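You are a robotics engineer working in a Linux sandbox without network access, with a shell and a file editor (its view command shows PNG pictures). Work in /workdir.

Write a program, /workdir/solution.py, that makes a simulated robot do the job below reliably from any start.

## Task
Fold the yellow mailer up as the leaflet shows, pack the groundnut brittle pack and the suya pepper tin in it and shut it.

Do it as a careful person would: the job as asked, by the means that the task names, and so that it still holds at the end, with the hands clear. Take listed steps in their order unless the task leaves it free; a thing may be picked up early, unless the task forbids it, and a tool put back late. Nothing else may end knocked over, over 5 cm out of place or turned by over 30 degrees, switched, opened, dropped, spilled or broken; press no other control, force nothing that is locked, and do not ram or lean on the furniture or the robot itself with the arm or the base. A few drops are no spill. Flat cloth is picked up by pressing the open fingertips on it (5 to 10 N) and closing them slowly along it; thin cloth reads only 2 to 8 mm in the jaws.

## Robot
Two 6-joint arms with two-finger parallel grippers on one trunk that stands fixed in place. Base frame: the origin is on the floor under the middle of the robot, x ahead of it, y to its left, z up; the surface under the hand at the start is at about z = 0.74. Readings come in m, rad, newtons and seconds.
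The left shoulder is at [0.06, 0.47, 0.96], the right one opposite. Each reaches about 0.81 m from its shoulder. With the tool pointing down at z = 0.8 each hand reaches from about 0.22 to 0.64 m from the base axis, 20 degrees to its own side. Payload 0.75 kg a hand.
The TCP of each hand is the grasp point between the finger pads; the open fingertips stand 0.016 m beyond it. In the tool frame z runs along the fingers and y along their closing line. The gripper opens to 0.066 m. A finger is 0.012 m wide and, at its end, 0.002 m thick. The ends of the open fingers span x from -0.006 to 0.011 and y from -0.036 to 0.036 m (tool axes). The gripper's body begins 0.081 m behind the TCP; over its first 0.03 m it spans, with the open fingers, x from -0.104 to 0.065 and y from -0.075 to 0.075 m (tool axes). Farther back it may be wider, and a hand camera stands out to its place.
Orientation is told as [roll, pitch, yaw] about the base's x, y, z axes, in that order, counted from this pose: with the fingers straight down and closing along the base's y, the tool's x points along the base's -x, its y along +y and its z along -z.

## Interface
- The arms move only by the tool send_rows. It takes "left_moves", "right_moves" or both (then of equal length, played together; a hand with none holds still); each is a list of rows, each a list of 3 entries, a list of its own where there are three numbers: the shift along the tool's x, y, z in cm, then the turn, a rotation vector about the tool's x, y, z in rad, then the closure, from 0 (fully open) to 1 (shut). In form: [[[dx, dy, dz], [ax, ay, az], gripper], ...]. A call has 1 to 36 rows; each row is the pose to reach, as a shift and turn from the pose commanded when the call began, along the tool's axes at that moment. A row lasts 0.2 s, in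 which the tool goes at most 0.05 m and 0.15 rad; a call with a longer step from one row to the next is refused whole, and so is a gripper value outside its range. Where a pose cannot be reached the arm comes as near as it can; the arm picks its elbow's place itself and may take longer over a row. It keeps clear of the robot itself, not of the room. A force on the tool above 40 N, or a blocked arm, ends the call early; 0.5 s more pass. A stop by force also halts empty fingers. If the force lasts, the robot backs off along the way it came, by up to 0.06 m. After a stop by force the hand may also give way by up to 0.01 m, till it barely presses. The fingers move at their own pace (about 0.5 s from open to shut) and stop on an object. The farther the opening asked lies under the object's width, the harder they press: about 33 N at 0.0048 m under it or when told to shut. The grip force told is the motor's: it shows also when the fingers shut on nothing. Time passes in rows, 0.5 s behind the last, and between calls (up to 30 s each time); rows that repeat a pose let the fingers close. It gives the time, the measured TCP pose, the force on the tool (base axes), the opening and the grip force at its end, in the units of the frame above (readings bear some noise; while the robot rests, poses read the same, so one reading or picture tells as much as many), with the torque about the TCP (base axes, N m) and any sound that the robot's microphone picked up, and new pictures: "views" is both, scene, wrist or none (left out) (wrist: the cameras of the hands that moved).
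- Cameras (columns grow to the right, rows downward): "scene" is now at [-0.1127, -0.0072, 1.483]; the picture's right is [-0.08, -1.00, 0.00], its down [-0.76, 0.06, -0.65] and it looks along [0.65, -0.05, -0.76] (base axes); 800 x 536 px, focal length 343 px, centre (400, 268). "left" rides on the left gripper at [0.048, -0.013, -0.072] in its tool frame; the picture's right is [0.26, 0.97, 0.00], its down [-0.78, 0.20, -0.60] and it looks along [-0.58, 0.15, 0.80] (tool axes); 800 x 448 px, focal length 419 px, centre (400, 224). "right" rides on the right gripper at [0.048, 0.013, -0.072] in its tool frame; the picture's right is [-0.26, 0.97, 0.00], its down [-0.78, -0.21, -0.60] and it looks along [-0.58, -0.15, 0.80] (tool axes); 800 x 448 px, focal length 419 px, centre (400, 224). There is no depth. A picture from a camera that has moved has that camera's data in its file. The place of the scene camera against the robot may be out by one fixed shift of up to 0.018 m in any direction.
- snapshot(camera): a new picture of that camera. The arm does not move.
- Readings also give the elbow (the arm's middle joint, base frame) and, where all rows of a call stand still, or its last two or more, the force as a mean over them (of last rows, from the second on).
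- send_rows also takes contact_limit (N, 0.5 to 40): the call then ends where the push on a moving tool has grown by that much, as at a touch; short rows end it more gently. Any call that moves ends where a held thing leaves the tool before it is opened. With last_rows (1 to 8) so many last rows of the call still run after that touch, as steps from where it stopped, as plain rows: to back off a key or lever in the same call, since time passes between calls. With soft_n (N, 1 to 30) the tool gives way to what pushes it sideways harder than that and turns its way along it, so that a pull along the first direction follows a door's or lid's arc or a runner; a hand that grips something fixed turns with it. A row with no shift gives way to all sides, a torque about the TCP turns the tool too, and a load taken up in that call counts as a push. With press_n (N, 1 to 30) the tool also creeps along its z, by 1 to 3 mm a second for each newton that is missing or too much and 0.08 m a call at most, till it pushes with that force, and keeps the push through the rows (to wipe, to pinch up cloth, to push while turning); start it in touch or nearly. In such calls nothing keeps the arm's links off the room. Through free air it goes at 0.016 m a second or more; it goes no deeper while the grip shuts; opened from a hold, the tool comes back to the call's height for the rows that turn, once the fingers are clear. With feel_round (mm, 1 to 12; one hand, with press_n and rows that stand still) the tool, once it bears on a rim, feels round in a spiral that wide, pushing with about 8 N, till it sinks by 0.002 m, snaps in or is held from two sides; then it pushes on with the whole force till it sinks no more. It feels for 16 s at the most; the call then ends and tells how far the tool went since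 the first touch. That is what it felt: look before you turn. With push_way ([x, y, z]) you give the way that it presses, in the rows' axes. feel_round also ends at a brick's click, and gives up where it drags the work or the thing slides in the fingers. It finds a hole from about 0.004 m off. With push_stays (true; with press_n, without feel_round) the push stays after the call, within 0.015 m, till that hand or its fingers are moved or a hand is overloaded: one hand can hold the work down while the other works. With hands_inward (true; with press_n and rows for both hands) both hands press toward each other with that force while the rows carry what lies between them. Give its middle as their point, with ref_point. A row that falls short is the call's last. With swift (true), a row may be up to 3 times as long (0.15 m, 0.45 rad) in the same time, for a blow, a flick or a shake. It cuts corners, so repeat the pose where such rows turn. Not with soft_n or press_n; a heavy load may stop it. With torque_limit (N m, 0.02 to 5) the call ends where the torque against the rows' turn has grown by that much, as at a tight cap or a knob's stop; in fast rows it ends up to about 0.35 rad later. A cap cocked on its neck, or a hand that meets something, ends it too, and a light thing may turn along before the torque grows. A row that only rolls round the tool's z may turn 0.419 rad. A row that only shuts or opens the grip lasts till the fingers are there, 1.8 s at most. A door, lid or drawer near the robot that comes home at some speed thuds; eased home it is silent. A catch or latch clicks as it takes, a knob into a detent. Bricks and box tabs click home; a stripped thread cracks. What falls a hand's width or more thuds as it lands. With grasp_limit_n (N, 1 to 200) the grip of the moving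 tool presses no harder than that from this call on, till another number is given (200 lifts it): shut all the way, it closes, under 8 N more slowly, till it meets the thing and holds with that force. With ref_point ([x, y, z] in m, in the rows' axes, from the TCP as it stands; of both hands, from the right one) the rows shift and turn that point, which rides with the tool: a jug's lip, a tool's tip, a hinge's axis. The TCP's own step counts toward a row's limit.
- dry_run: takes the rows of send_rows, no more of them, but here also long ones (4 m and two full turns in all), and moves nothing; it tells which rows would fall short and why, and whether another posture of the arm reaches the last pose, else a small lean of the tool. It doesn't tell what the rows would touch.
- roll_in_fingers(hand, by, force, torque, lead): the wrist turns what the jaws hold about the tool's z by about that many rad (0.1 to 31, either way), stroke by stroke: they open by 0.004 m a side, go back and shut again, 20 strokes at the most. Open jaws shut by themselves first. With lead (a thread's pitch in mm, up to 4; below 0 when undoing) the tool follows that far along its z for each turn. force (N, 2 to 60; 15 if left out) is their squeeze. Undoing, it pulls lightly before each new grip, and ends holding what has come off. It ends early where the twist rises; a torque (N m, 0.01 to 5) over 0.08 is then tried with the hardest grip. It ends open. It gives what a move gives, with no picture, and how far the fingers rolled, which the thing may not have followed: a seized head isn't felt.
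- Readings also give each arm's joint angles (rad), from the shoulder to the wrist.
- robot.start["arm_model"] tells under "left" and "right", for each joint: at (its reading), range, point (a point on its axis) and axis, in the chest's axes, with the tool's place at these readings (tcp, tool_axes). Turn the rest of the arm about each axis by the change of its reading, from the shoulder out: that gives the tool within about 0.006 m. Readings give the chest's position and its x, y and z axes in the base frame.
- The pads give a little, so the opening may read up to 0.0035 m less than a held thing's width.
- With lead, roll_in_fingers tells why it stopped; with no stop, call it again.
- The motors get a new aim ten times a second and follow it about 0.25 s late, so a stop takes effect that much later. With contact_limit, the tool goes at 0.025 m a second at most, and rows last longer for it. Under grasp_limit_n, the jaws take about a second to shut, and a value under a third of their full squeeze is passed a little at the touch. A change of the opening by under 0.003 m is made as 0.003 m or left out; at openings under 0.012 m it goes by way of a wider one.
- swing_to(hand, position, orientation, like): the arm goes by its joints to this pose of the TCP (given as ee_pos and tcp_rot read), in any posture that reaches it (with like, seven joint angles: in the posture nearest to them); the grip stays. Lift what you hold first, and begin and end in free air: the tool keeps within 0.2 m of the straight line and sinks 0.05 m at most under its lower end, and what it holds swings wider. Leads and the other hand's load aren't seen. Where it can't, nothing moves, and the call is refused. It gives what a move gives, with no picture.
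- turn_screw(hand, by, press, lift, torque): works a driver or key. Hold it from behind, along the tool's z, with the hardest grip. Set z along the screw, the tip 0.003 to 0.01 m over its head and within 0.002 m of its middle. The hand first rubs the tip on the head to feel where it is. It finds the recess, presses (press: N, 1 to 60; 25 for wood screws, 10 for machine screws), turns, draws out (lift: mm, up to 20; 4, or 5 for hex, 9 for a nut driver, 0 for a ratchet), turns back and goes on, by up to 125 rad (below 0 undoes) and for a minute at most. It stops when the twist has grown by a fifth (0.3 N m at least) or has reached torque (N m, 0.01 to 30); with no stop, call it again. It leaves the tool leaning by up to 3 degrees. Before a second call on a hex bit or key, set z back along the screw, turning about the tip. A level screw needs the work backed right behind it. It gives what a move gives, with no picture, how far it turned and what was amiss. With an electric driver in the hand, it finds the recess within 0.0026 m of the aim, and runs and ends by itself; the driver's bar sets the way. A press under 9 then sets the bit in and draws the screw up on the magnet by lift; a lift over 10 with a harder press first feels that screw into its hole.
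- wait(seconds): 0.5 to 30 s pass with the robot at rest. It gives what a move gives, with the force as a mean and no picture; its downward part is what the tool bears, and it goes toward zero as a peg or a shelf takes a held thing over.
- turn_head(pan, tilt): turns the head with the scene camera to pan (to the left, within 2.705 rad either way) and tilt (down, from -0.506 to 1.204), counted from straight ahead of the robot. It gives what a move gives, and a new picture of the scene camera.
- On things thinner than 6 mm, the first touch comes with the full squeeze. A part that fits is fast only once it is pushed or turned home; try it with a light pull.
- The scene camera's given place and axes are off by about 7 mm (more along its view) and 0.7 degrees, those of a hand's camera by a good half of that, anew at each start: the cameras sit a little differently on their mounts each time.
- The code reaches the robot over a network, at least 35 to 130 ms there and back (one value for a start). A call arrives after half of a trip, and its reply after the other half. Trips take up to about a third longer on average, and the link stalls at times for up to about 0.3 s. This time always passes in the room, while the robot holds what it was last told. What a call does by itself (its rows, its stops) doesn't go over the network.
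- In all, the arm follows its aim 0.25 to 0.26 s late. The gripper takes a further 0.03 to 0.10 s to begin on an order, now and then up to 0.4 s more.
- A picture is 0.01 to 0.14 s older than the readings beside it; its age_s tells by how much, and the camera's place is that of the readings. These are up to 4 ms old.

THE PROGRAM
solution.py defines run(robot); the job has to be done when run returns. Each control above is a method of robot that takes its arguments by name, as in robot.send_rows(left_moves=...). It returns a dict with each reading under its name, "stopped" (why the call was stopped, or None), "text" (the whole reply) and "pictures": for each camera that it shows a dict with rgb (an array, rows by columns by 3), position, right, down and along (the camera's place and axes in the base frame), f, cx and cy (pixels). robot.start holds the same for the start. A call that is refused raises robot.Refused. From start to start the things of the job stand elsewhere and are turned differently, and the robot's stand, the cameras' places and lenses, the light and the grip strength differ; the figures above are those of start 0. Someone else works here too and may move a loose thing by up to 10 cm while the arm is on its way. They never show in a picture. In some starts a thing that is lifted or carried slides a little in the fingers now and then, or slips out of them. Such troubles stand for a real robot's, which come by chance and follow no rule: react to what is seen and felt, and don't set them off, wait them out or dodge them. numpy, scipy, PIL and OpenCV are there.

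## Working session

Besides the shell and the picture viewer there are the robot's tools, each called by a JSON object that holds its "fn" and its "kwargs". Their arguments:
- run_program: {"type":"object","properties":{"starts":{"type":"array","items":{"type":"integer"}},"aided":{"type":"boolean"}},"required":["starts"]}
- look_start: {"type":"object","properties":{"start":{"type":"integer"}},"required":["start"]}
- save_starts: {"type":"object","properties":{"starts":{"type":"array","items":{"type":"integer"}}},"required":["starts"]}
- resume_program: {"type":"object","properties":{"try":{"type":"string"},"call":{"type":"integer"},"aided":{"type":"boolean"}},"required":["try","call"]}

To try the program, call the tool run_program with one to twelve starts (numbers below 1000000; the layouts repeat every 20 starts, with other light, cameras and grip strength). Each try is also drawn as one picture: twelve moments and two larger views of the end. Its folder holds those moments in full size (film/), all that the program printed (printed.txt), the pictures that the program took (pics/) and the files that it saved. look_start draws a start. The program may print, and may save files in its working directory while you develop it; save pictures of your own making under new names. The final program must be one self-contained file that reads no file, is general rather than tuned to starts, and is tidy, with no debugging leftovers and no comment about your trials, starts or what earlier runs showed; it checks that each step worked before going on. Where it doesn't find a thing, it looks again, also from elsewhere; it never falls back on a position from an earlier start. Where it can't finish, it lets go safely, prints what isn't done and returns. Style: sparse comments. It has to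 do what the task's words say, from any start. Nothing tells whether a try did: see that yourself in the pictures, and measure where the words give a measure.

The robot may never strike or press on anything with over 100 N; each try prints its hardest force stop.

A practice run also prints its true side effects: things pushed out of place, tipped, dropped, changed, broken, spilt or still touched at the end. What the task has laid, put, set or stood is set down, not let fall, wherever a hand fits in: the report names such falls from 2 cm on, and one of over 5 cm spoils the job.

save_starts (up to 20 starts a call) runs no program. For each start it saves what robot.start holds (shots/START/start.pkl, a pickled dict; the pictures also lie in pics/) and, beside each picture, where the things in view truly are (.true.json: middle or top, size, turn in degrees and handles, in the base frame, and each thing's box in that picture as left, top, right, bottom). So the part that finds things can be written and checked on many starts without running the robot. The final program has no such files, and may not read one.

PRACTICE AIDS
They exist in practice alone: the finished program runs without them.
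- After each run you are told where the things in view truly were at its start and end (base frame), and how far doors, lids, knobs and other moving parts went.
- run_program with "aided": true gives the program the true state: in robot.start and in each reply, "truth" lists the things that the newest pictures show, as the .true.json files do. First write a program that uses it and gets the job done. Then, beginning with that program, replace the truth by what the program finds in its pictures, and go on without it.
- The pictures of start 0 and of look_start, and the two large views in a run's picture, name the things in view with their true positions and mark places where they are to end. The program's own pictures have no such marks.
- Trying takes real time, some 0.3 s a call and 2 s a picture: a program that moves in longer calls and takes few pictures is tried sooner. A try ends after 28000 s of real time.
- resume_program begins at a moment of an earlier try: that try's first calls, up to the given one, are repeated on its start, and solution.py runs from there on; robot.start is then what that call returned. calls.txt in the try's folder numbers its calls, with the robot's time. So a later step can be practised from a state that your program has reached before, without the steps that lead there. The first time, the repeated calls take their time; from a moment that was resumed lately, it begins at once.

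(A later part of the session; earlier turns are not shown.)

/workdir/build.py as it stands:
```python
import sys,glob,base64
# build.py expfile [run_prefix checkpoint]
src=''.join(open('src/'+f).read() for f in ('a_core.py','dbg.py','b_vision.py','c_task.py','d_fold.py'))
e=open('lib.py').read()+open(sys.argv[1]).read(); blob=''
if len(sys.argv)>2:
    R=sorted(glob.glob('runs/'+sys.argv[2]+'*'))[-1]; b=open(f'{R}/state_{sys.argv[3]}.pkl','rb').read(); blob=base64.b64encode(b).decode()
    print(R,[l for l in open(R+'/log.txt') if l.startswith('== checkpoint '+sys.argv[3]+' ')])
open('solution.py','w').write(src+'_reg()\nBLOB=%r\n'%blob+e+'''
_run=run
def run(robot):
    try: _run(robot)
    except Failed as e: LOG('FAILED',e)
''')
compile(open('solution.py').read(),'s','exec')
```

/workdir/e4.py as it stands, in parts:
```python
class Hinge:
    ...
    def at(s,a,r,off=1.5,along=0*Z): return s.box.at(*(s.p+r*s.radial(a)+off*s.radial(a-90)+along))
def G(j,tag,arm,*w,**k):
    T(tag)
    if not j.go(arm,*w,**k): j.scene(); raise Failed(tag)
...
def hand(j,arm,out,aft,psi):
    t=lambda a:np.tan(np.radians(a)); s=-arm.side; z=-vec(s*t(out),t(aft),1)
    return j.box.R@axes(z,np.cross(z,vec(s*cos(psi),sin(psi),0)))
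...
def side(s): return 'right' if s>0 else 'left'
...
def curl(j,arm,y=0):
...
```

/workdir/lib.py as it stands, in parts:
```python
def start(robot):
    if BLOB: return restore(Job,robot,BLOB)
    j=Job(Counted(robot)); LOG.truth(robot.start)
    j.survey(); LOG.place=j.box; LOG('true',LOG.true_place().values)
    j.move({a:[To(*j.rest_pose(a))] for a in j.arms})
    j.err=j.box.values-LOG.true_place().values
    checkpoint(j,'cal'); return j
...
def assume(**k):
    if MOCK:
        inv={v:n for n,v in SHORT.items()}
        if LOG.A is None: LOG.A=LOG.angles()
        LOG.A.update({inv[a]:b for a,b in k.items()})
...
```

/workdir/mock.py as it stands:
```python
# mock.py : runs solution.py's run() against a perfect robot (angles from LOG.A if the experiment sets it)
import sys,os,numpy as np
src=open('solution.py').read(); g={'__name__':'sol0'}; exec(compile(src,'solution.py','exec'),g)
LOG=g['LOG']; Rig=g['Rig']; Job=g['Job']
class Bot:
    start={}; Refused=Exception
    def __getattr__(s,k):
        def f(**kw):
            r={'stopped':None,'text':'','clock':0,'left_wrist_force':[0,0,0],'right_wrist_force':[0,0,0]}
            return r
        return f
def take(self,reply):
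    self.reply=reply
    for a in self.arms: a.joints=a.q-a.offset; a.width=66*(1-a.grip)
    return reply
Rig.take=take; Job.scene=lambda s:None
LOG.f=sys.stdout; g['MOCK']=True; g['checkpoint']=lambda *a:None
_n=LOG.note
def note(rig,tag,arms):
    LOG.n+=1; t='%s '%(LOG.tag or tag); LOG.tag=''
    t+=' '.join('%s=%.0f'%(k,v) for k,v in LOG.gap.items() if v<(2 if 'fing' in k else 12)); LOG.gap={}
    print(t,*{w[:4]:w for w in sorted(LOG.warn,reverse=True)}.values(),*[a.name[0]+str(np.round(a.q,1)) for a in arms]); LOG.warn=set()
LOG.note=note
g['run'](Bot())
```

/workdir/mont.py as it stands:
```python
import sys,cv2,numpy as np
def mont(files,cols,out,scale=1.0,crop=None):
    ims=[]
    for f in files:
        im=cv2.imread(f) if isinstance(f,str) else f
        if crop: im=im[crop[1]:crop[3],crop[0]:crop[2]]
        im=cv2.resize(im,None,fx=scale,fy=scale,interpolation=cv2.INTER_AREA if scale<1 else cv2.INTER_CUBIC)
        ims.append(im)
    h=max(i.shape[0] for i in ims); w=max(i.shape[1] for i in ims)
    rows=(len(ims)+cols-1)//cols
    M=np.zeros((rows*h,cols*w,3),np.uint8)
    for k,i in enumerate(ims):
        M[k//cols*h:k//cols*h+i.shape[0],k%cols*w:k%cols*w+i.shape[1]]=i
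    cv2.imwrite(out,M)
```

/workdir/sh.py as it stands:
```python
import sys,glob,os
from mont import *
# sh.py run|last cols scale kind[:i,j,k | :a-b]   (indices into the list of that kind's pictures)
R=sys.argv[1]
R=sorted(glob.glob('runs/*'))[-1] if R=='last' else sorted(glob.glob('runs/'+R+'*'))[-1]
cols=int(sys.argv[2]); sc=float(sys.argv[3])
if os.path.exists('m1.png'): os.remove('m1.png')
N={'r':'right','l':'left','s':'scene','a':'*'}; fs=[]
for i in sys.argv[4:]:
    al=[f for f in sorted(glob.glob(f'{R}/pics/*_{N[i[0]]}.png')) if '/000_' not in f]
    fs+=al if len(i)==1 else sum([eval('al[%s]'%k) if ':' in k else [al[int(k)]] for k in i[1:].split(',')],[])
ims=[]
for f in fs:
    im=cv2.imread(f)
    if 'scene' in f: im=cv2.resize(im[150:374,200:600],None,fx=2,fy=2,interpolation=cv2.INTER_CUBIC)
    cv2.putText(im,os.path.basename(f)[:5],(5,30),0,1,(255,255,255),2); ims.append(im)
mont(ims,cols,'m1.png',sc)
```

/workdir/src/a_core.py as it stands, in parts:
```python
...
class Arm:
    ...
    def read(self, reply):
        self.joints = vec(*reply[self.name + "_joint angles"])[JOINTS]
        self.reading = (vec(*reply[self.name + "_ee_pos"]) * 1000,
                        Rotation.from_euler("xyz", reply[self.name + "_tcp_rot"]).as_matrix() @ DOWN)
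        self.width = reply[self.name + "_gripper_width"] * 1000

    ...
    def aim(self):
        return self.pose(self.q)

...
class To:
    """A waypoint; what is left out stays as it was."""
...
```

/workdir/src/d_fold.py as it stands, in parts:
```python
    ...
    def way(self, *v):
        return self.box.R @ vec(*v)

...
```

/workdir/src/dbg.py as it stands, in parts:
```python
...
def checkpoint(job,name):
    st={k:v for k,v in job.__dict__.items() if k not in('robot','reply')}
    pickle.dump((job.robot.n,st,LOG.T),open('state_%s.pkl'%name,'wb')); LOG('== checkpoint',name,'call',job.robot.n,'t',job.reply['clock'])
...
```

{"fn": "resume_program", "kwargs": {"try": "runs/031_start12", "call": 109, "aided": true}}

```text
start 12: the program ran to its end; ended at 331 s after 10 calls; force stops 0; side effects: parcel is still touched; picture: runs/033_start12/film.png
truly, at the start (base frame, m): yellow mailer middle [0.306, 0.016, 0.741], turned -81.0 degrees; groundnut brittle pack middle [0.485, -0.273, 0.749], turned -5.0 degrees; yellow mailer inside top [0.309, 0.016, 0.743], turned -81.0 degrees; suya pepper tin middle [0.513, 0.244, 0.749], turned 33.0 degrees; yellow mailer left back ear middle [0.375, 0.15, 0.741], turned to 0.0 degrees (shut 90.0, open 0.0); yellow mailer left lid wing middle [0.467, 0.155, 0.741], turned to 0.0 degrees (shut 90.0, open 0.0); yellow mailer right outer wall middle [0.327, -0.113, 0.741], turned to -0.0 degrees (shut 90.0, open 0.0); yellow mailer left outer wall middle [0.284, 0.145, 0.741], turned to -0.0 degrees (shut 90.0, open 0.0); yellow mailer right wall top middle [0.333, -0.149, 0.741], turned to 0.0 degrees (shut 90.0, open 0.0); yellow mailer back wall middle [0.396, 0.031, 0.741], turned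 to -0.0 degrees (shut 90.0, open 0.0); yellow mailer left wall top middle [0.278, 0.18, 0.741], turned to 0.0 degrees (shut 90.0, open 0.0); yellow mailer right inner wall middle [0.339, -0.184, 0.741], turned to 0.0 degrees (shut 90.0, open 0.0); yellow mailer right back ear middle [0.414, -0.089, 0.741], turned to 0.0 degrees (shut 90.0, open 0.0); yellow mailer lid middle [0.485, 0.045, 0.741], turned to -0.0 degrees (shut 90.0, open 0.0); yellow mailer left inner wall middle [0.273, 0.215, 0.741], turned to 0.0 degrees (shut 90.0, open 0.0); yellow mailer right front ear middle [0.236, -0.119, 0.741], turned to -0.0 degrees (shut 90.0, open 0.0)
truly, at the end (base frame, m): yellow mailer middle [0.364, -0.008, 0.742], turned -91.0 degrees; groundnut brittle pack middle [0.507, -0.216, 0.749], turned -8.0 degrees; yellow mailer inside top [0.368, -0.008, 0.743], turned -91.0 degrees; suya pepper tin middle [0.513, 0.244, 0.749], turned 33.0 degrees; yellow mailer right inner wall middle [0.361, -0.197, 0.791], turned to 4.6 degrees (shut 90.0, open 0.0); yellow mailer front wall middle [0.296, -0.007, 0.772], turned to 73.9 degrees (shut 90.0, open 0.0); yellow mailer right wall top middle [0.361, -0.168, 0.77], turned to 7.4 degrees (shut 90.0, open 0.0); yellow mailer left outer wall middle [0.366, 0.123, 0.742], turned to 0.0 degrees (shut 90.0, open 0.0); yellow mailer right outer wall middle [0.362, -0.136, 0.755], turned to 24.4 degrees (shut 90.0, open 0.0); yellow mailer left back ear middle [0.415, 0.098, 0.779], turned to 63.6 degrees (shut 90.0, open 0.0); yellow mailer left wall top middle [0.366, 0.159, 0.742], turned to 0.5 degrees (shut 90.0, open 0.0); yellow mailer right back ear middle [0.411, -0.115, 0.78], turned to 64.7 degrees (shut 90.0,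 open 0.0); yellow mailer right front ear middle [0.318, -0.112, 0.778], turned to 67.0 degrees (shut 90.0, open 0.0); yellow mailer back wall middle [0.435, -0.009, 0.772], turned to 67.0 degrees (shut 90.0, open 0.0); yellow mailer right lid wing middle [0.468, -0.121, 0.855], turned to 0.1 degrees (shut 90.0, open 0.0); yellow mailer left inner wall middle [0.367, 0.194, 0.742], turned to 0.0 degrees (shut 90.0, open 0.0)
truly, parts that move: yellow mailer left back ear turns from 90 (shut) to 0 (open) degrees: 0 at the start, 0 to 63.6 on the way, 63.6 at the end; yellow mailer left lid wing turns from 90 (shut) to 0 (open) degrees: 0 at the start, 0 to 1.2 on the way, 1.2 at the end; yellow mailer right outer wall turns from 90 (shut) to 0 (open) degrees: -0 at the start, -0 to 57 on the way, 24.4 at the end; yellow mailer left outer wall turns from 90 (shut) to 0 (open) degrees: -0 at the start, -0 to -0 on the way, 0 at the end; yellow mailer right wall top turns from 90 (shut) to 0 (open) degrees: 0 at the start, 0 to 19.1 on the way, 7.4 at the end; yellow mailer back wall turns from 90 (shut) to 0 (open) degrees: -0 at the start, -0 to 70.4 on the way, 67 at the end; yellow mailer left wall top turns from 90 (shut) to 0 (open) degrees: 0 at the start, 0 to 0.5 on the way, 0.5 at the end; yellow mailer right inner wall turns from 90 (shut) to 0 (open) degrees: 0 at the start, 0 to 13.2 on the way, 4.6 at the end
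```

```bash
cd /workdir && ./lg 033 220; python3 sh.py last 3 0.6 a
```

```text
110 over |L p(-56 -72 58) e(-1 -0 -1) F(-5 -3 2) w36   # M(362 -8 742)y-91 t0 F=75 B=70 lfe=69 rfe=67 lbe=64 rbe=65 
111 fork |L p(-50 -59 10) e(0 1 0) F(-6 -3 3) w9   # M(363 -8 742)y-91 t0 F=76 B=70 lfe=65 rfe=67 lbe=64 rbe=65 
112 pin |L p(-50 -59 3) e(-0 1 -1) F(-4 -1 21) w9   # M(363 -8 742)y-91 t0 F=76 B=70 lfe=63 rfe=67 lbe=64 rbe=65 
113 snap 
114 pre |R p(240 -1 9) e(0 -1 1) F(-1 2 2) w65   
115 in |R p(232 -1 -0) e(-1 -1 -0) F(8 -3 10) w66   
116 curl |R p(174 -2 58) e(-1 -2 -2) F(1 2 -1) w65   # M(364 -8 742)y-91 t0 F=76 B=70 lfe=63 rfe=67 lbe=64 rbe=65 ro=28 rt=19 ri=13 
117 c2 |R p(145 2 58) e(0 2 -0) F(6 -2 3) w65   # M(364 -8 742)y-91 t0 F=74 B=67 lfe=63 rfe=73 lbe=64 rbe=69 ro=49 rt=11 ri=6 
118 c3 |R p(125 1 38) e(5 1 -4) F(7 -5 3) w65 r:rail/ri=6  # M(364 -8 742)y-91 t0 F=74 B=67 lfe=63 rfe=77 lbe=64 rbe=73 ro=57 rt=7 ri=5 
119 c4 |R p(235 1 49) e(0 1 -1) F(-1 2 2) w65   # M(364 -8 742)y-91 t0 F=74 B=67 lfe=63 rfe=67 lbe=64 rbe=65 ro=24 rt=7 ri=5 
== checkpoint curl call 119 t 331.1
```

View /workdir/m1.png

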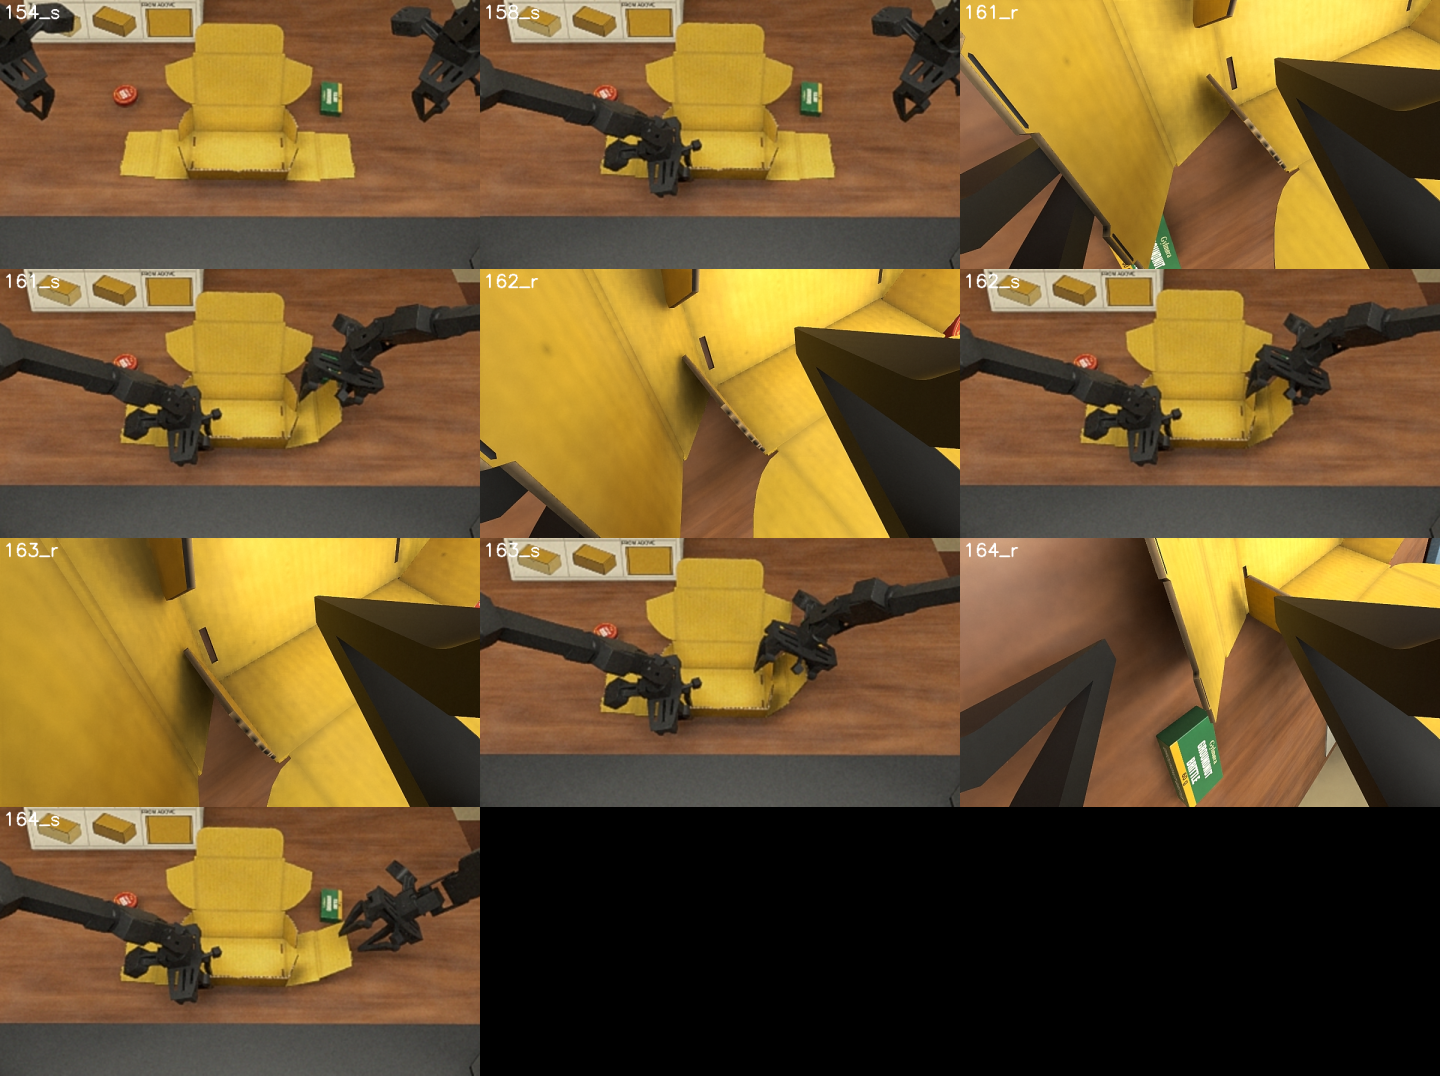

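```bash
cd /workdir
cat >> p1.py <<'E'
def stand(j,arm,y=0):
    s=-arm.side; k=side(s)[0]; P=lambda x,z:j.box.at(x*s,y,z); H=lambda o,a=0:hand(j,arm,o,a,-90); F=lambda x,z:j.way(x*s,0,z)
    G(j,'s1',arm,To(P(203,46)),To(P(180,76)),To(P(148,100)),To(P(108,111),load=F(-2,0)),step=20,rest=1,views='scene')
    G(j,'s2',arm,To(P(148,100),load=0*Z),To(P(185,85)),To(P(250,80)),step=25,views='scene')
def roll(j,arm,y=-4):
    s=-arm.side; k=side(s)[0]; P=lambda x,z:j.box.at(x*s,y,z); H=lambda o,a=0:hand(j,arm,o,a,-90); F=lambda x,z:j.way(x*s,0,z)
    arm.finger=-np.sign(F(1,0)@arm.aim[1][:,1])
    G(j,'r0',arm,To(P(205,88),H(45),0.09),step=25)
    assume(**{k+'o':92})
    G(j,'r1',arm,To(P(172,92)),To(P(138,108)),To(P(98,116),load=F(-2,0)),step=15,rest=1,views='scene')
    assume(**{k+'t':22,k+'i':18})
    G(j,'r2',arm,To(P(68,110),H(42,-5),load=F(-3,-2)),step=10,rest=1,views='both')
    assume(**{k+'t':38,k+'i':34})
    G(j,'r3',arm,To(P(50,88),H(25,-14),load=F(-1,-3)),step=10,rest=1,views='both')
    assume(**{k+'t':52,k+'i':48})
    G(j,'r4',arm,To(P(45,65),H(10,-20),load=F(0,-3)),step=10,rest=1,views='both')
    assume(**{k+'t':65,k+'i':60})
    G(j,'r5',arm,To(P(52,44),H(3,-22),0.25,F(0,-2)),step=10,rest=1,views='both')
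    assume(**{k+'t':78,k+'i':72})
    G(j,'r6',arm,To(P(68,28),H(0,-22),0.51,F(0,-1)),step=10,rest=1,views='both')
    assume(**{k+'t':88,k+'i':84})
    G(j,'r7',arm,To(P(85,22),grip=0.77,load=0*Z),step=10,rest=2,views='both')
    G(j,'r8',arm,To(P(95,22),grip=1.),step=10,rest=5,views='both')
    G(j,'open',arm,To(P(75,22),grip=0.4),step=12,rest=2,views='both')
    G(j,'up',arm,To(P(75,100)+j.way(0,-25,0)),step=25,views='both')
E
cat p1.py > e4.py; cat >> e4.py <<'E'
def run(robot):
    j=start(robot); L,R=j.arms; assume(B=75,F=85)
    G(j,'pinch',L,To(grip=1.),rest=3)
    stand(j,R); checkpoint(j,'stand')
    roll(j,R); checkpoint(j,'roll')
E
python3 build.py e4.py 033 curl && python3 mock.py
```

```text
runs/033_start12 ['== checkpoint curl call 119 t 331.1\n']
pinch l:fing/F=0 l:fing/lfe=0 l[1.  0.6 1.8 0.3 0.4 2.2]
s1 r:fing/ri=0 r[ 0.6  0.3  2.   1.2  0.7 -0.2]
s2  r[ 0.3  0.3  2.2  1.2  0.8 -0.7]
r0  r[ 0.3  0.4  2.3  1.3  0.8 -0.8]
r1  r[ 0.6  0.4  2.1  1.3  0.7 -0.5]
r2  r[ 0.7  0.4  2.   1.3  0.5 -0.4]
r3  r[0.9 0.4 1.9 0.3 0.4 0.7]
r4  r[ 1.   0.5  1.8 -0.4  0.6  1.3]
r5 r:fing/rfe=0 r[ 1.   0.6  1.7 -0.5  0.7  1.4]
r6 r:fing/rfe=0 r[ 1.   0.6  1.7 -0.5  0.7  1.4]
r7 r:fing/rfe=0 r:fing/ro=1 r:fing/ri=0 r[ 1.   0.6  1.7 -0.5  0.7  1.5]
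r8 r:fing/rfe=0 r:fing/ro=0 r:fing/ri=0 r:fing/rt=0 r[ 1.   0.6  1.8 -0.6  0.7  1.5]
open r:fing/rfe=0 r:fing/ri=0 r[ 1.   0.6  1.8 -0.6  0.7  1.5]
up r:fing/rfe=0 r[ 1.1  0.4  1.8 -0.5  0.8  1.4]
```

{"fn": "resume_program", "kwargs": {"try": "runs/033_start12", "call": 119, "aided": true}}

```text
start 12: the program ran to its end; ended at 350 s after 11 calls; force stops 1, the hardest at 50 N; side effects: parcel is still touched; parcel front is still touched; parcel right side is still touched; parcel left front ear is still touched; picture: runs/034_start12/film.png
truly, at the start (base frame, m): yellow mailer middle [0.306, 0.016, 0.741], turned -81.0 degrees; groundnut brittle pack middle [0.485, -0.273, 0.749], turned -5.0 degrees; yellow mailer inside top [0.309, 0.016, 0.743], turned -81.0 degrees; suya pepper tin middle [0.513, 0.244, 0.749], turned 33.0 degrees; yellow mailer left back ear middle [0.375, 0.15, 0.741], turned to 0.0 degrees (shut 90.0, open 0.0); yellow mailer left lid wing middle [0.467, 0.155, 0.741], turned to 0.0 degrees (shut 90.0, open 0.0); yellow mailer right outer wall middle [0.327, -0.113, 0.741], turned to -0.0 degrees (shut 90.0, open 0.0); yellow mailer left outer wall middle [0.284, 0.145, 0.741], turned to -0.0 degrees (shut 90.0, open 0.0); yellow mailer right wall top middle [0.333, -0.149, 0.741], turned to 0.0 degrees (shut 90.0, open 0.0); yellow mailer back wall middle [0.396, 0.031, 0.741], turned to -0.0 degrees (shut 90.0, open 0.0); yellow mailer left wall top middle [0.278, 0.18, 0.741], turned to 0.0 degrees (shut 90.0, open 0.0); yellow mailer right inner wall middle [0.339, -0.184, 0.741], turned to 0.0 degrees (shut 90.0, open 0.0); yellow mailer right back ear middle [0.414, -0.089, 0.741], turned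 to 0.0 degrees (shut 90.0, open 0.0); yellow mailer lid middle [0.485, 0.045, 0.741], turned to -0.0 degrees (shut 90.0, open 0.0); yellow mailer left inner wall middle [0.273, 0.215, 0.741], turned to 0.0 degrees (shut 90.0, open 0.0); yellow mailer right front ear middle [0.236, -0.119, 0.741], turned to -0.0 degrees (shut 90.0, open 0.0)
truly, at the end (base frame, m): yellow mailer middle [0.365, -0.006, 0.741], turned -90.0 degrees; yellow mailer inside top [0.369, -0.006, 0.743], turned -90.0 degrees; suya pepper tin middle [0.513, 0.244, 0.749], turned 33.0 degrees; yellow mailer right wall top middle [0.365, -0.104, 0.81], turned to 6.5 degrees (shut 90.0, open 0.0); yellow mailer right inner wall middle [0.365, -0.098, 0.845], turned to 3.9 degrees (shut 90.0, open 0.0); yellow mailer right outer wall middle [0.365, -0.105, 0.774], turned to 89.7 degrees (shut 90.0, open 0.0); yellow mailer right front ear middle [0.329, -0.101, 0.775], turned to 89.5 degrees (shut 90.0, open 0.0); yellow mailer front wall middle [0.302, -0.006, 0.774], turned to 83.9 degrees (shut 90.0, open 0.0); yellow mailer right back ear middle [0.412, -0.101, 0.781], turned to 89.4 degrees (shut 90.0, open 0.0); yellow mailer left outer wall middle [0.364, 0.125, 0.742], turned to 0.0 degrees (shut 90.0, open 0.0); yellow mailer back wall middle [0.437, -0.006, 0.771], turned to 66.6 degrees (shut 90.0, open 0.0); yellow mailer left back ear middle [0.414, 0.101, 0.779], turned to 63.5 degrees (shut 90.0, open 0.0); yellow mailer right lid wing middle [0.473, -0.117, 0.855], turned to 0.1 degrees (shut 90.0, open 0.0); yellow mailer left wall top middle [0.364, 0.161, 0.742], turned to 0.5 degrees (shut 90.0, open 0.0); yellow mailer lid middle [0.472, -0.005, 0.854], turned to 0.5 degrees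 (shut 90.0, open 0.0); yellow mailer left inner wall middle [0.363, 0.196, 0.742], turned to 0.0 degrees (shut 90.0, open 0.0)
truly, parts that move: yellow mailer left back ear turns from 90 (shut) to 0 (open) degrees: 0 at the start, 0 to 63.6 on the way, 63.5 at the end; yellow mailer left lid wing turns from 90 (shut) to 0 (open) degrees: 0 at the start, 0 to 1.2 on the way, 1.2 at the end; yellow mailer right outer wall turns from 90 (shut) to 0 (open) degrees: -0 at the start, -0 to 91.8 on the way, 89.7 at the end; yellow mailer left outer wall turns from 90 (shut) to 0 (open) degrees: -0 at the start, -0 to -0 on the way, 0 at the end; yellow mailer right wall top turns from 90 (shut) to 0 (open) degrees: 0 at the start, 0 to 19.1 on the way, 6.5 at the end; yellow mailer back wall turns from 90 (shut) to 0 (open) degrees: -0 at the start, -0 to 70.4 on the way, 66.6 at the end; yellow mailer left wall top turns from 90 (shut) to 0 (open) degrees: 0 at the start, 0 to 0.5 on the way, 0.5 at the end; yellow mailer right inner wall turns from 90 (shut) to 0 (open) degrees: 0 at the start, 0 to 13.2 on the way, 3.9 at the end
```

```bash
cd /workdir && ./lg 034 330; python3 sh.py last 3 0.6 a-12:
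```

```text
120 pinch |L p(-51 -57 3) e(-1 3 -1) F(-4 -2 21) w2   # M(363 -7 742)y-91 t0 F=84 B=67 lfe=63 rfe=67 lbe=64 rbe=65 ro=21 rt=7 ri=5 
121 s1 |R p(105 -2 113) e(-3 -2 2) F(3 -3 3) w65   # M(363 -7 742)y-91 t0 F=83 B=67 lfe=63 rfe=87 lbe=64 rbe=84 ro=77 rt=13 ri=8 
122 s2 |R p(249 0 81) e(-1 0 1) F(-2 5 -4) w65   # M(363 -7 742)y-91 t0 F=84 B=67 lfe=63 rfe=87 lbe=64 rbe=65 ro=34 rt=8 ri=5 
== checkpoint stand call 122 t 337.7
123 r0 |R p(205 -3 88) e(-0 1 -0) F(1 1 3) w60   
124 r1 |R p(95 -5 116) e(-3 -1 0) F(4 -5 2) w60   # M(363 -7 742)y-90 t0 F=83 B=67 lfe=63 rfe=83 lbe=64 rbe=74 ro=58 rt=10 ri=7 
125 r2 |R p(65 -6 112) e(-3 -2 2) F(7 -6 7) w59   # M(363 -7 741)y-90 t0 F=84 B=67 lfe=63 rfe=88 lbe=64 rbe=85 ro=80 rt=10 ri=6 
126 r3 |R p(46 -7 91) e(-4 -3 3) F(5 -5 8) w59   # M(363 -7 741)y-90 t0 F=84 B=67 lfe=63 rfe=89 lbe=64 rbe=89 ro=89 rt=8 ri=6 
127 r4 |R p(37 -8 78) e(-8 -4 13) F(11 -10 22) w60 r:cam/ri=0  # M(363 -7 741)y-90 t0 F=84 B=67 lfe=63 rfe=105 lbe=64 rbe=94 ro=92 rt=8 ri=6 
128 r5 |R p(47 -2 57) e(-5 2 13) F(9 -7 22) w51 r:rail/ri=0 r:cam/ri=0  # M(363 -7 741)y-90 t0 F=84 B=67 lfe=63 rfe=90 lbe=64 rbe=91 ro=90 rt=7 ri=7 
129 r6 |R p(62 1 58) e(0 0 0) F(1 0 -0) w37 STOP stopped in row 4 (right hand): the force on the tool passed its limit at 50 N (the readings are from after the stop); the commanded pose is now the measured oner:rail/ri=0 r:cam/ri=6  # M(365 -6 742)y-90 t0 F=84 B=67 lfe=63 rfe=92 lbe=64 rbe=89 ro=90 rt=6 ri=4 
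130 snap # M(365 -6 741)y-90 t0 F=84 B=67 lfe=63 rfe=90 lbe=64 rbe=89 ro=90 rt=6 ri=4 
FAILED r6
```

View /workdir/m1.png

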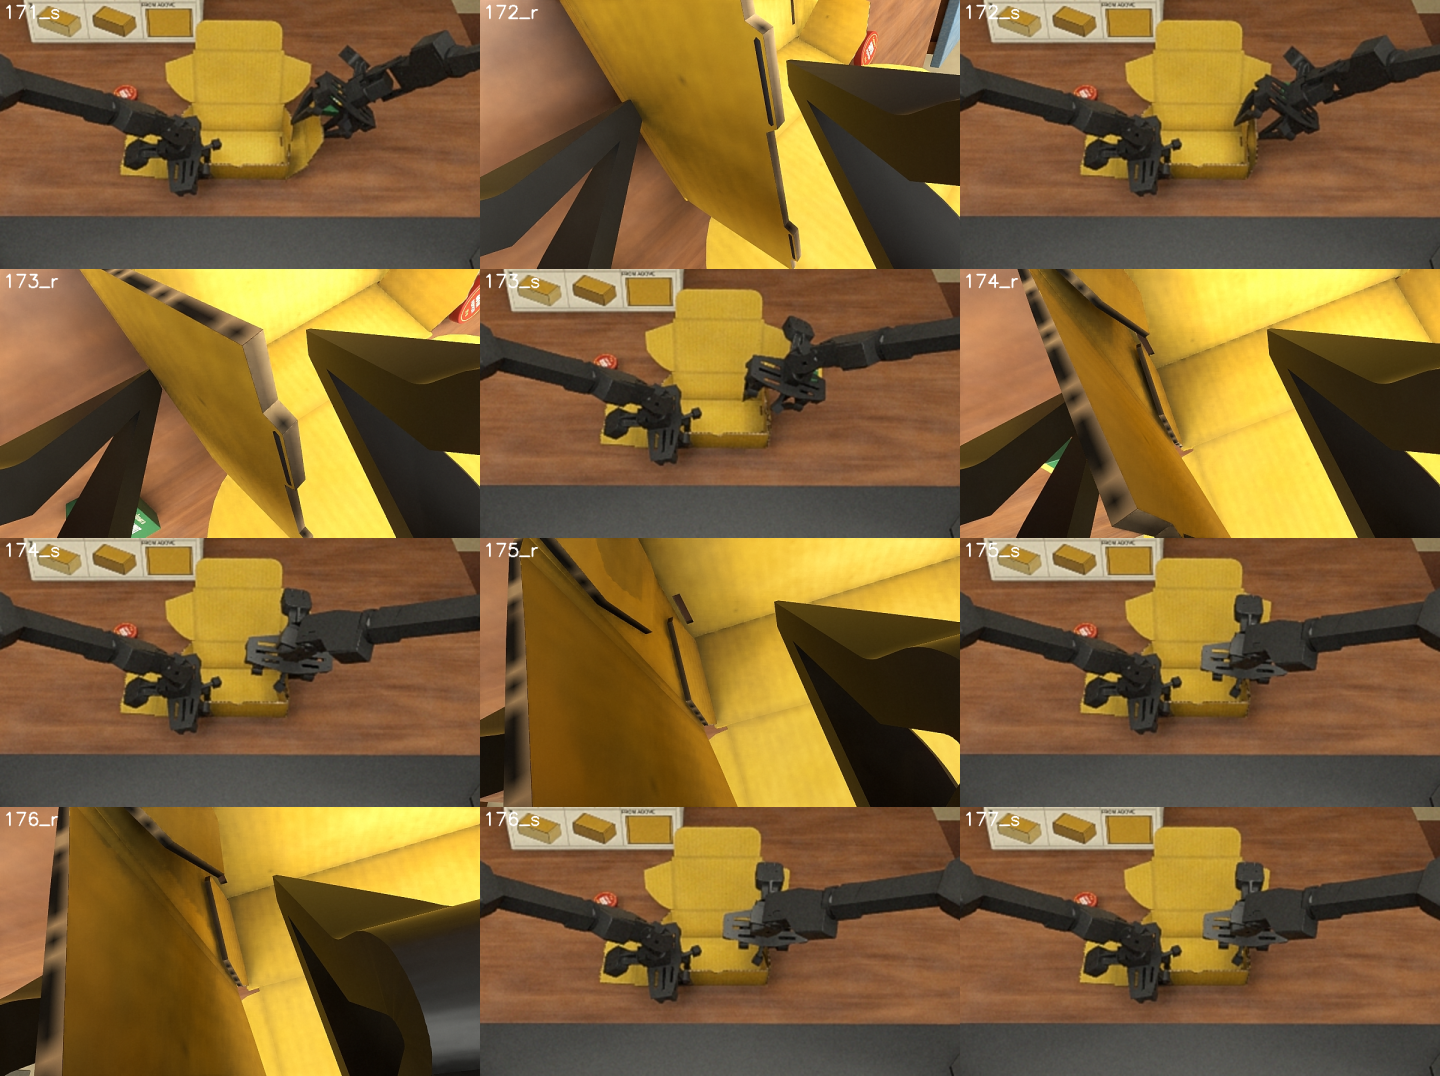

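```bash
cd /workdir && python3 - <<'E'
s=open('p1.py').read()
s=s.replace("To(P(205,88),H(45),0.09)","To(P(240,100),H(45),0.09),To(P(225,66))")
s=s.replace("To(P(172,92)),To(P(138,108)),To(P(98,116),load=F(-2,0))","To(P(188,66)),To(P(160,92)),To(P(130,108)),To(P(98,115),load=F(-2,0))")
open('p1.py','w').write(s)
E
cat p1.py > e4.py; cat >> e4.py <<'E'
def run(robot):
    j=start(robot); L,R=j.arms; assume(B=75,F=85)
    roll(j,R); checkpoint(j,'roll')
E
python3 build.py e4.py 034 stand
```

```text
runs/034_start12 ['== checkpoint stand call 122 t 337.7\n']
```

{"fn": "resume_program", "kwargs": {"try": "runs/034_start12", "call": 122, "aided": true}}

```text
start 12: the program ran to its end; ended at 359 s after 12 calls; force stops 0; side effects: parcel is still touched; parcel front is still touched; parcel right inner is still touched; parcel left front ear is still touched; picture: runs/035_start12/film.png
truly, at the start (base frame, m): yellow mailer middle [0.306, 0.016, 0.741], turned -81.0 degrees; groundnut brittle pack middle [0.485, -0.273, 0.749], turned -5.0 degrees; yellow mailer inside top [0.309, 0.016, 0.743], turned -81.0 degrees; suya pepper tin middle [0.513, 0.244, 0.749], turned 33.0 degrees; yellow mailer left back ear middle [0.375, 0.15, 0.741], turned to 0.0 degrees (shut 90.0, open 0.0); yellow mailer left lid wing middle [0.467, 0.155, 0.741], turned to 0.0 degrees (shut 90.0, open 0.0); yellow mailer right outer wall middle [0.327, -0.113, 0.741], turned to -0.0 degrees (shut 90.0, open 0.0); yellow mailer left outer wall middle [0.284, 0.145, 0.741], turned to -0.0 degrees (shut 90.0, open 0.0); yellow mailer right wall top middle [0.333, -0.149, 0.741], turned to 0.0 degrees (shut 90.0, open 0.0); yellow mailer back wall middle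 [0.396, 0.031, 0.741], turned to -0.0 degrees (shut 90.0, open 0.0); yellow mailer left wall top middle [0.278, 0.18, 0.741], turned to 0.0 degrees (shut 90.0, open 0.0); yellow mailer right inner wall middle [0.339, -0.184, 0.741], turned to 0.0 degrees (shut 90.0, open 0.0); yellow mailer right back ear middle [0.414, -0.089, 0.741], turned to 0.0 degrees (shut 90.0, open 0.0); yellow mailer lid middle [0.485, 0.045, 0.741], turned to -0.0 degrees (shut 90.0, open 0.0); yellow mailer left inner wall middle [0.273, 0.215, 0.741], turned to 0.0 degrees (shut 90.0, open 0.0); yellow mailer right front ear middle [0.236, -0.119, 0.741], turned to -0.0 degrees (shut 90.0, open 0.0)
truly, at the end (base frame, m): yellow mailer middle [0.36, -0.01, 0.741], turned -92.0 degrees; groundnut brittle pack middle [0.507, -0.216, 0.749], turned -8.0 degrees; yellow mailer inside top [0.364, -0.01, 0.743], turned -92.0 degrees; suya pepper tin middle [0.513, 0.244, 0.749], turned 33.0 degrees; yellow mailer right inner wall middle [0.357, -0.092, 0.811], turned to 77.6 degrees (shut 90.0, open 0.0); yellow mailer right wall top middle [0.356, -0.125, 0.808], turned to 28.1 degrees (shut 90.0, open 0.0); yellow mailer left front ear middle [0.32, 0.106, 0.774], turned to 42.2 degrees (shut 90.0, open 0.0); yellow mailer right outer wall middle [0.356, -0.117, 0.773], turned to 74.7 degrees (shut 90.0, open 0.0); yellow mailer front wall middle [0.298, -0.008, 0.774], turned to 84.0 degrees (shut 90.0, open 0.0); yellow mailer left outer wall middle [0.365, 0.121, 0.742], turned to 0.1 degrees (shut 90.0, open 0.0); yellow mailer left back ear middle [0.414, 0.094, 0.779], turned to 63.5 degrees (shut 90.0, open 0.0); yellow mailer left wall top middle [0.367, 0.156, 0.742], turned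 to 0.5 degrees (shut 90.0, open 0.0); yellow mailer right lid wing middle [0.463, -0.125, 0.855], turned to 0.1 degrees (shut 90.0, open 0.0); yellow mailer back wall middle [0.432, -0.013, 0.772], turned to 67.1 degrees (shut 90.0, open 0.0); yellow mailer left inner wall middle [0.368, 0.192, 0.742], turned to 0.0 degrees (shut 90.0, open 0.0); yellow mailer lid middle [0.467, -0.014, 0.854], turned to -0.3 degrees (shut 90.0, open 0.0)
truly, parts that move: yellow mailer left back ear turns from 90 (shut) to 0 (open) degrees: 0 at the start, 0 to 63.6 on the way, 63.5 at the end; yellow mailer left lid wing turns from 90 (shut) to 0 (open) degrees: 0 at the start, 0 to 0 on the way, 0 at the end; yellow mailer right outer wall turns from 90 (shut) to 0 (open) degrees: -0 at the start, -0 to 90.9 on the way, 74.7 at the end; yellow mailer left outer wall turns from 90 (shut) to 0 (open) degrees: -0 at the start, -0 to 0.1 on the way, 0.1 at the end; yellow mailer right wall top turns from 90 (shut) to 0 (open) degrees: 0 at the start, 0 to 52.3 on the way, 28.1 at the end; yellow mailer back wall turns from 90 (shut) to 0 (open) degrees: -0 at the start, -0 to 67.1 on the way, 67.1 at the end; yellow mailer left wall top turns from 90 (shut) to 0 (open) degrees: 0 at the start, 0 to 0.5 on the way, 0.5 at the end; yellow mailer right inner wall turns from 90 (shut) to 0 (open) degrees: 0 at the start, 0 to 109.3 on the way, 77.6 at the end
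```

```bash
cd /workdir && ./lg "" 330; python3 sh.py last 4 0.5 a-16:
```

```text
123 r0 |R p(225 -4 67) e(-0 0 1) F(2 -4 4) w60   # M(363 -7 742)y-91 t0 F=84 B=67 lfe=46 rfe=76 lbe=64 rbe=65 ro=34 rt=8 ri=5 
124 r1 |R p(96 -5 115) e(-2 -1 0) F(4 -3 2) w60   # M(363 -7 742)y-91 t0 F=84 B=67 lfe=46 rfe=88 lbe=64 rbe=86 ro=83 rt=12 ri=8 
125 r2 |R p(68 -6 107) e(-0 -2 -3) F(6 -4 4) w59   # M(363 -7 742)y-91 t0 F=84 B=67 lfe=46 rfe=90 lbe=64 rbe=93 ro=90 rt=22 ri=16 
126 r3 |R p(50 -6 86) e(-0 -2 -2) F(6 -4 3) w60   # M(363 -7 741)y-91 t0 F=84 B=67 lfe=46 rfe=90 lbe=64 rbe=99 ro=90 rt=52 ri=18 
127 r4 |R p(46 -4 64) e(1 0 -1) F(6 -4 4) w60   # M(363 -7 741)y-91 t0 F=84 B=67 lfe=46 rfe=90 lbe=64 rbe=99 ro=90 rt=46 ri=54 
128 r5 |R p(49 -2 48) e(-3 2 4) F(6 -2 7) w50   # M(363 -7 741)y-91 t0 F=84 B=66 lfe=46 rfe=90 lbe=64 rbe=99 ro=90 rt=32 ri=88 
129 r6 |R p(60 -2 46) e(-8 2 18) F(17 -12 26) w41   # M(363 -7 741)y-91 t0 F=84 B=67 lfe=46 rfe=96 lbe=64 rbe=99 ro=91 rt=20 ri=106 
130 r7 |R p(71 -1 46) e(-14 3 24) F(-0 -3 24) w40   # M(363 -7 741)y-91 t0 F=84 B=67 lfe=46 rfe=90 lbe=64 rbe=99 ro=90 rt=18 ri=109 
131 r8 |R p(79 -2 46) e(-16 2 24) F(-4 -1 16) w39   
132 open |R p(58 -2 46) e(-17 2 24) F(-4 -1 13) w42   # M(363 -8 741)y-91 t0 F=84 B=67 lfe=45 rfe=89 lbe=64 rbe=99 ro=89 rt=20 ri=107 
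133 up |R p(76 -18 72) e(0 0 0) F(1 0 -0) w40 STOP stopped in row 3 (right hand): the held thing left the tool; the commanded pose is now the measured one  # M(360 -10 741)y-92 t0 F=84 B=67 lfe=42 rfe=89 lbe=64 rbe=99 ro=75 rt=28 ri=78 
134 snap 
FAILED up
```

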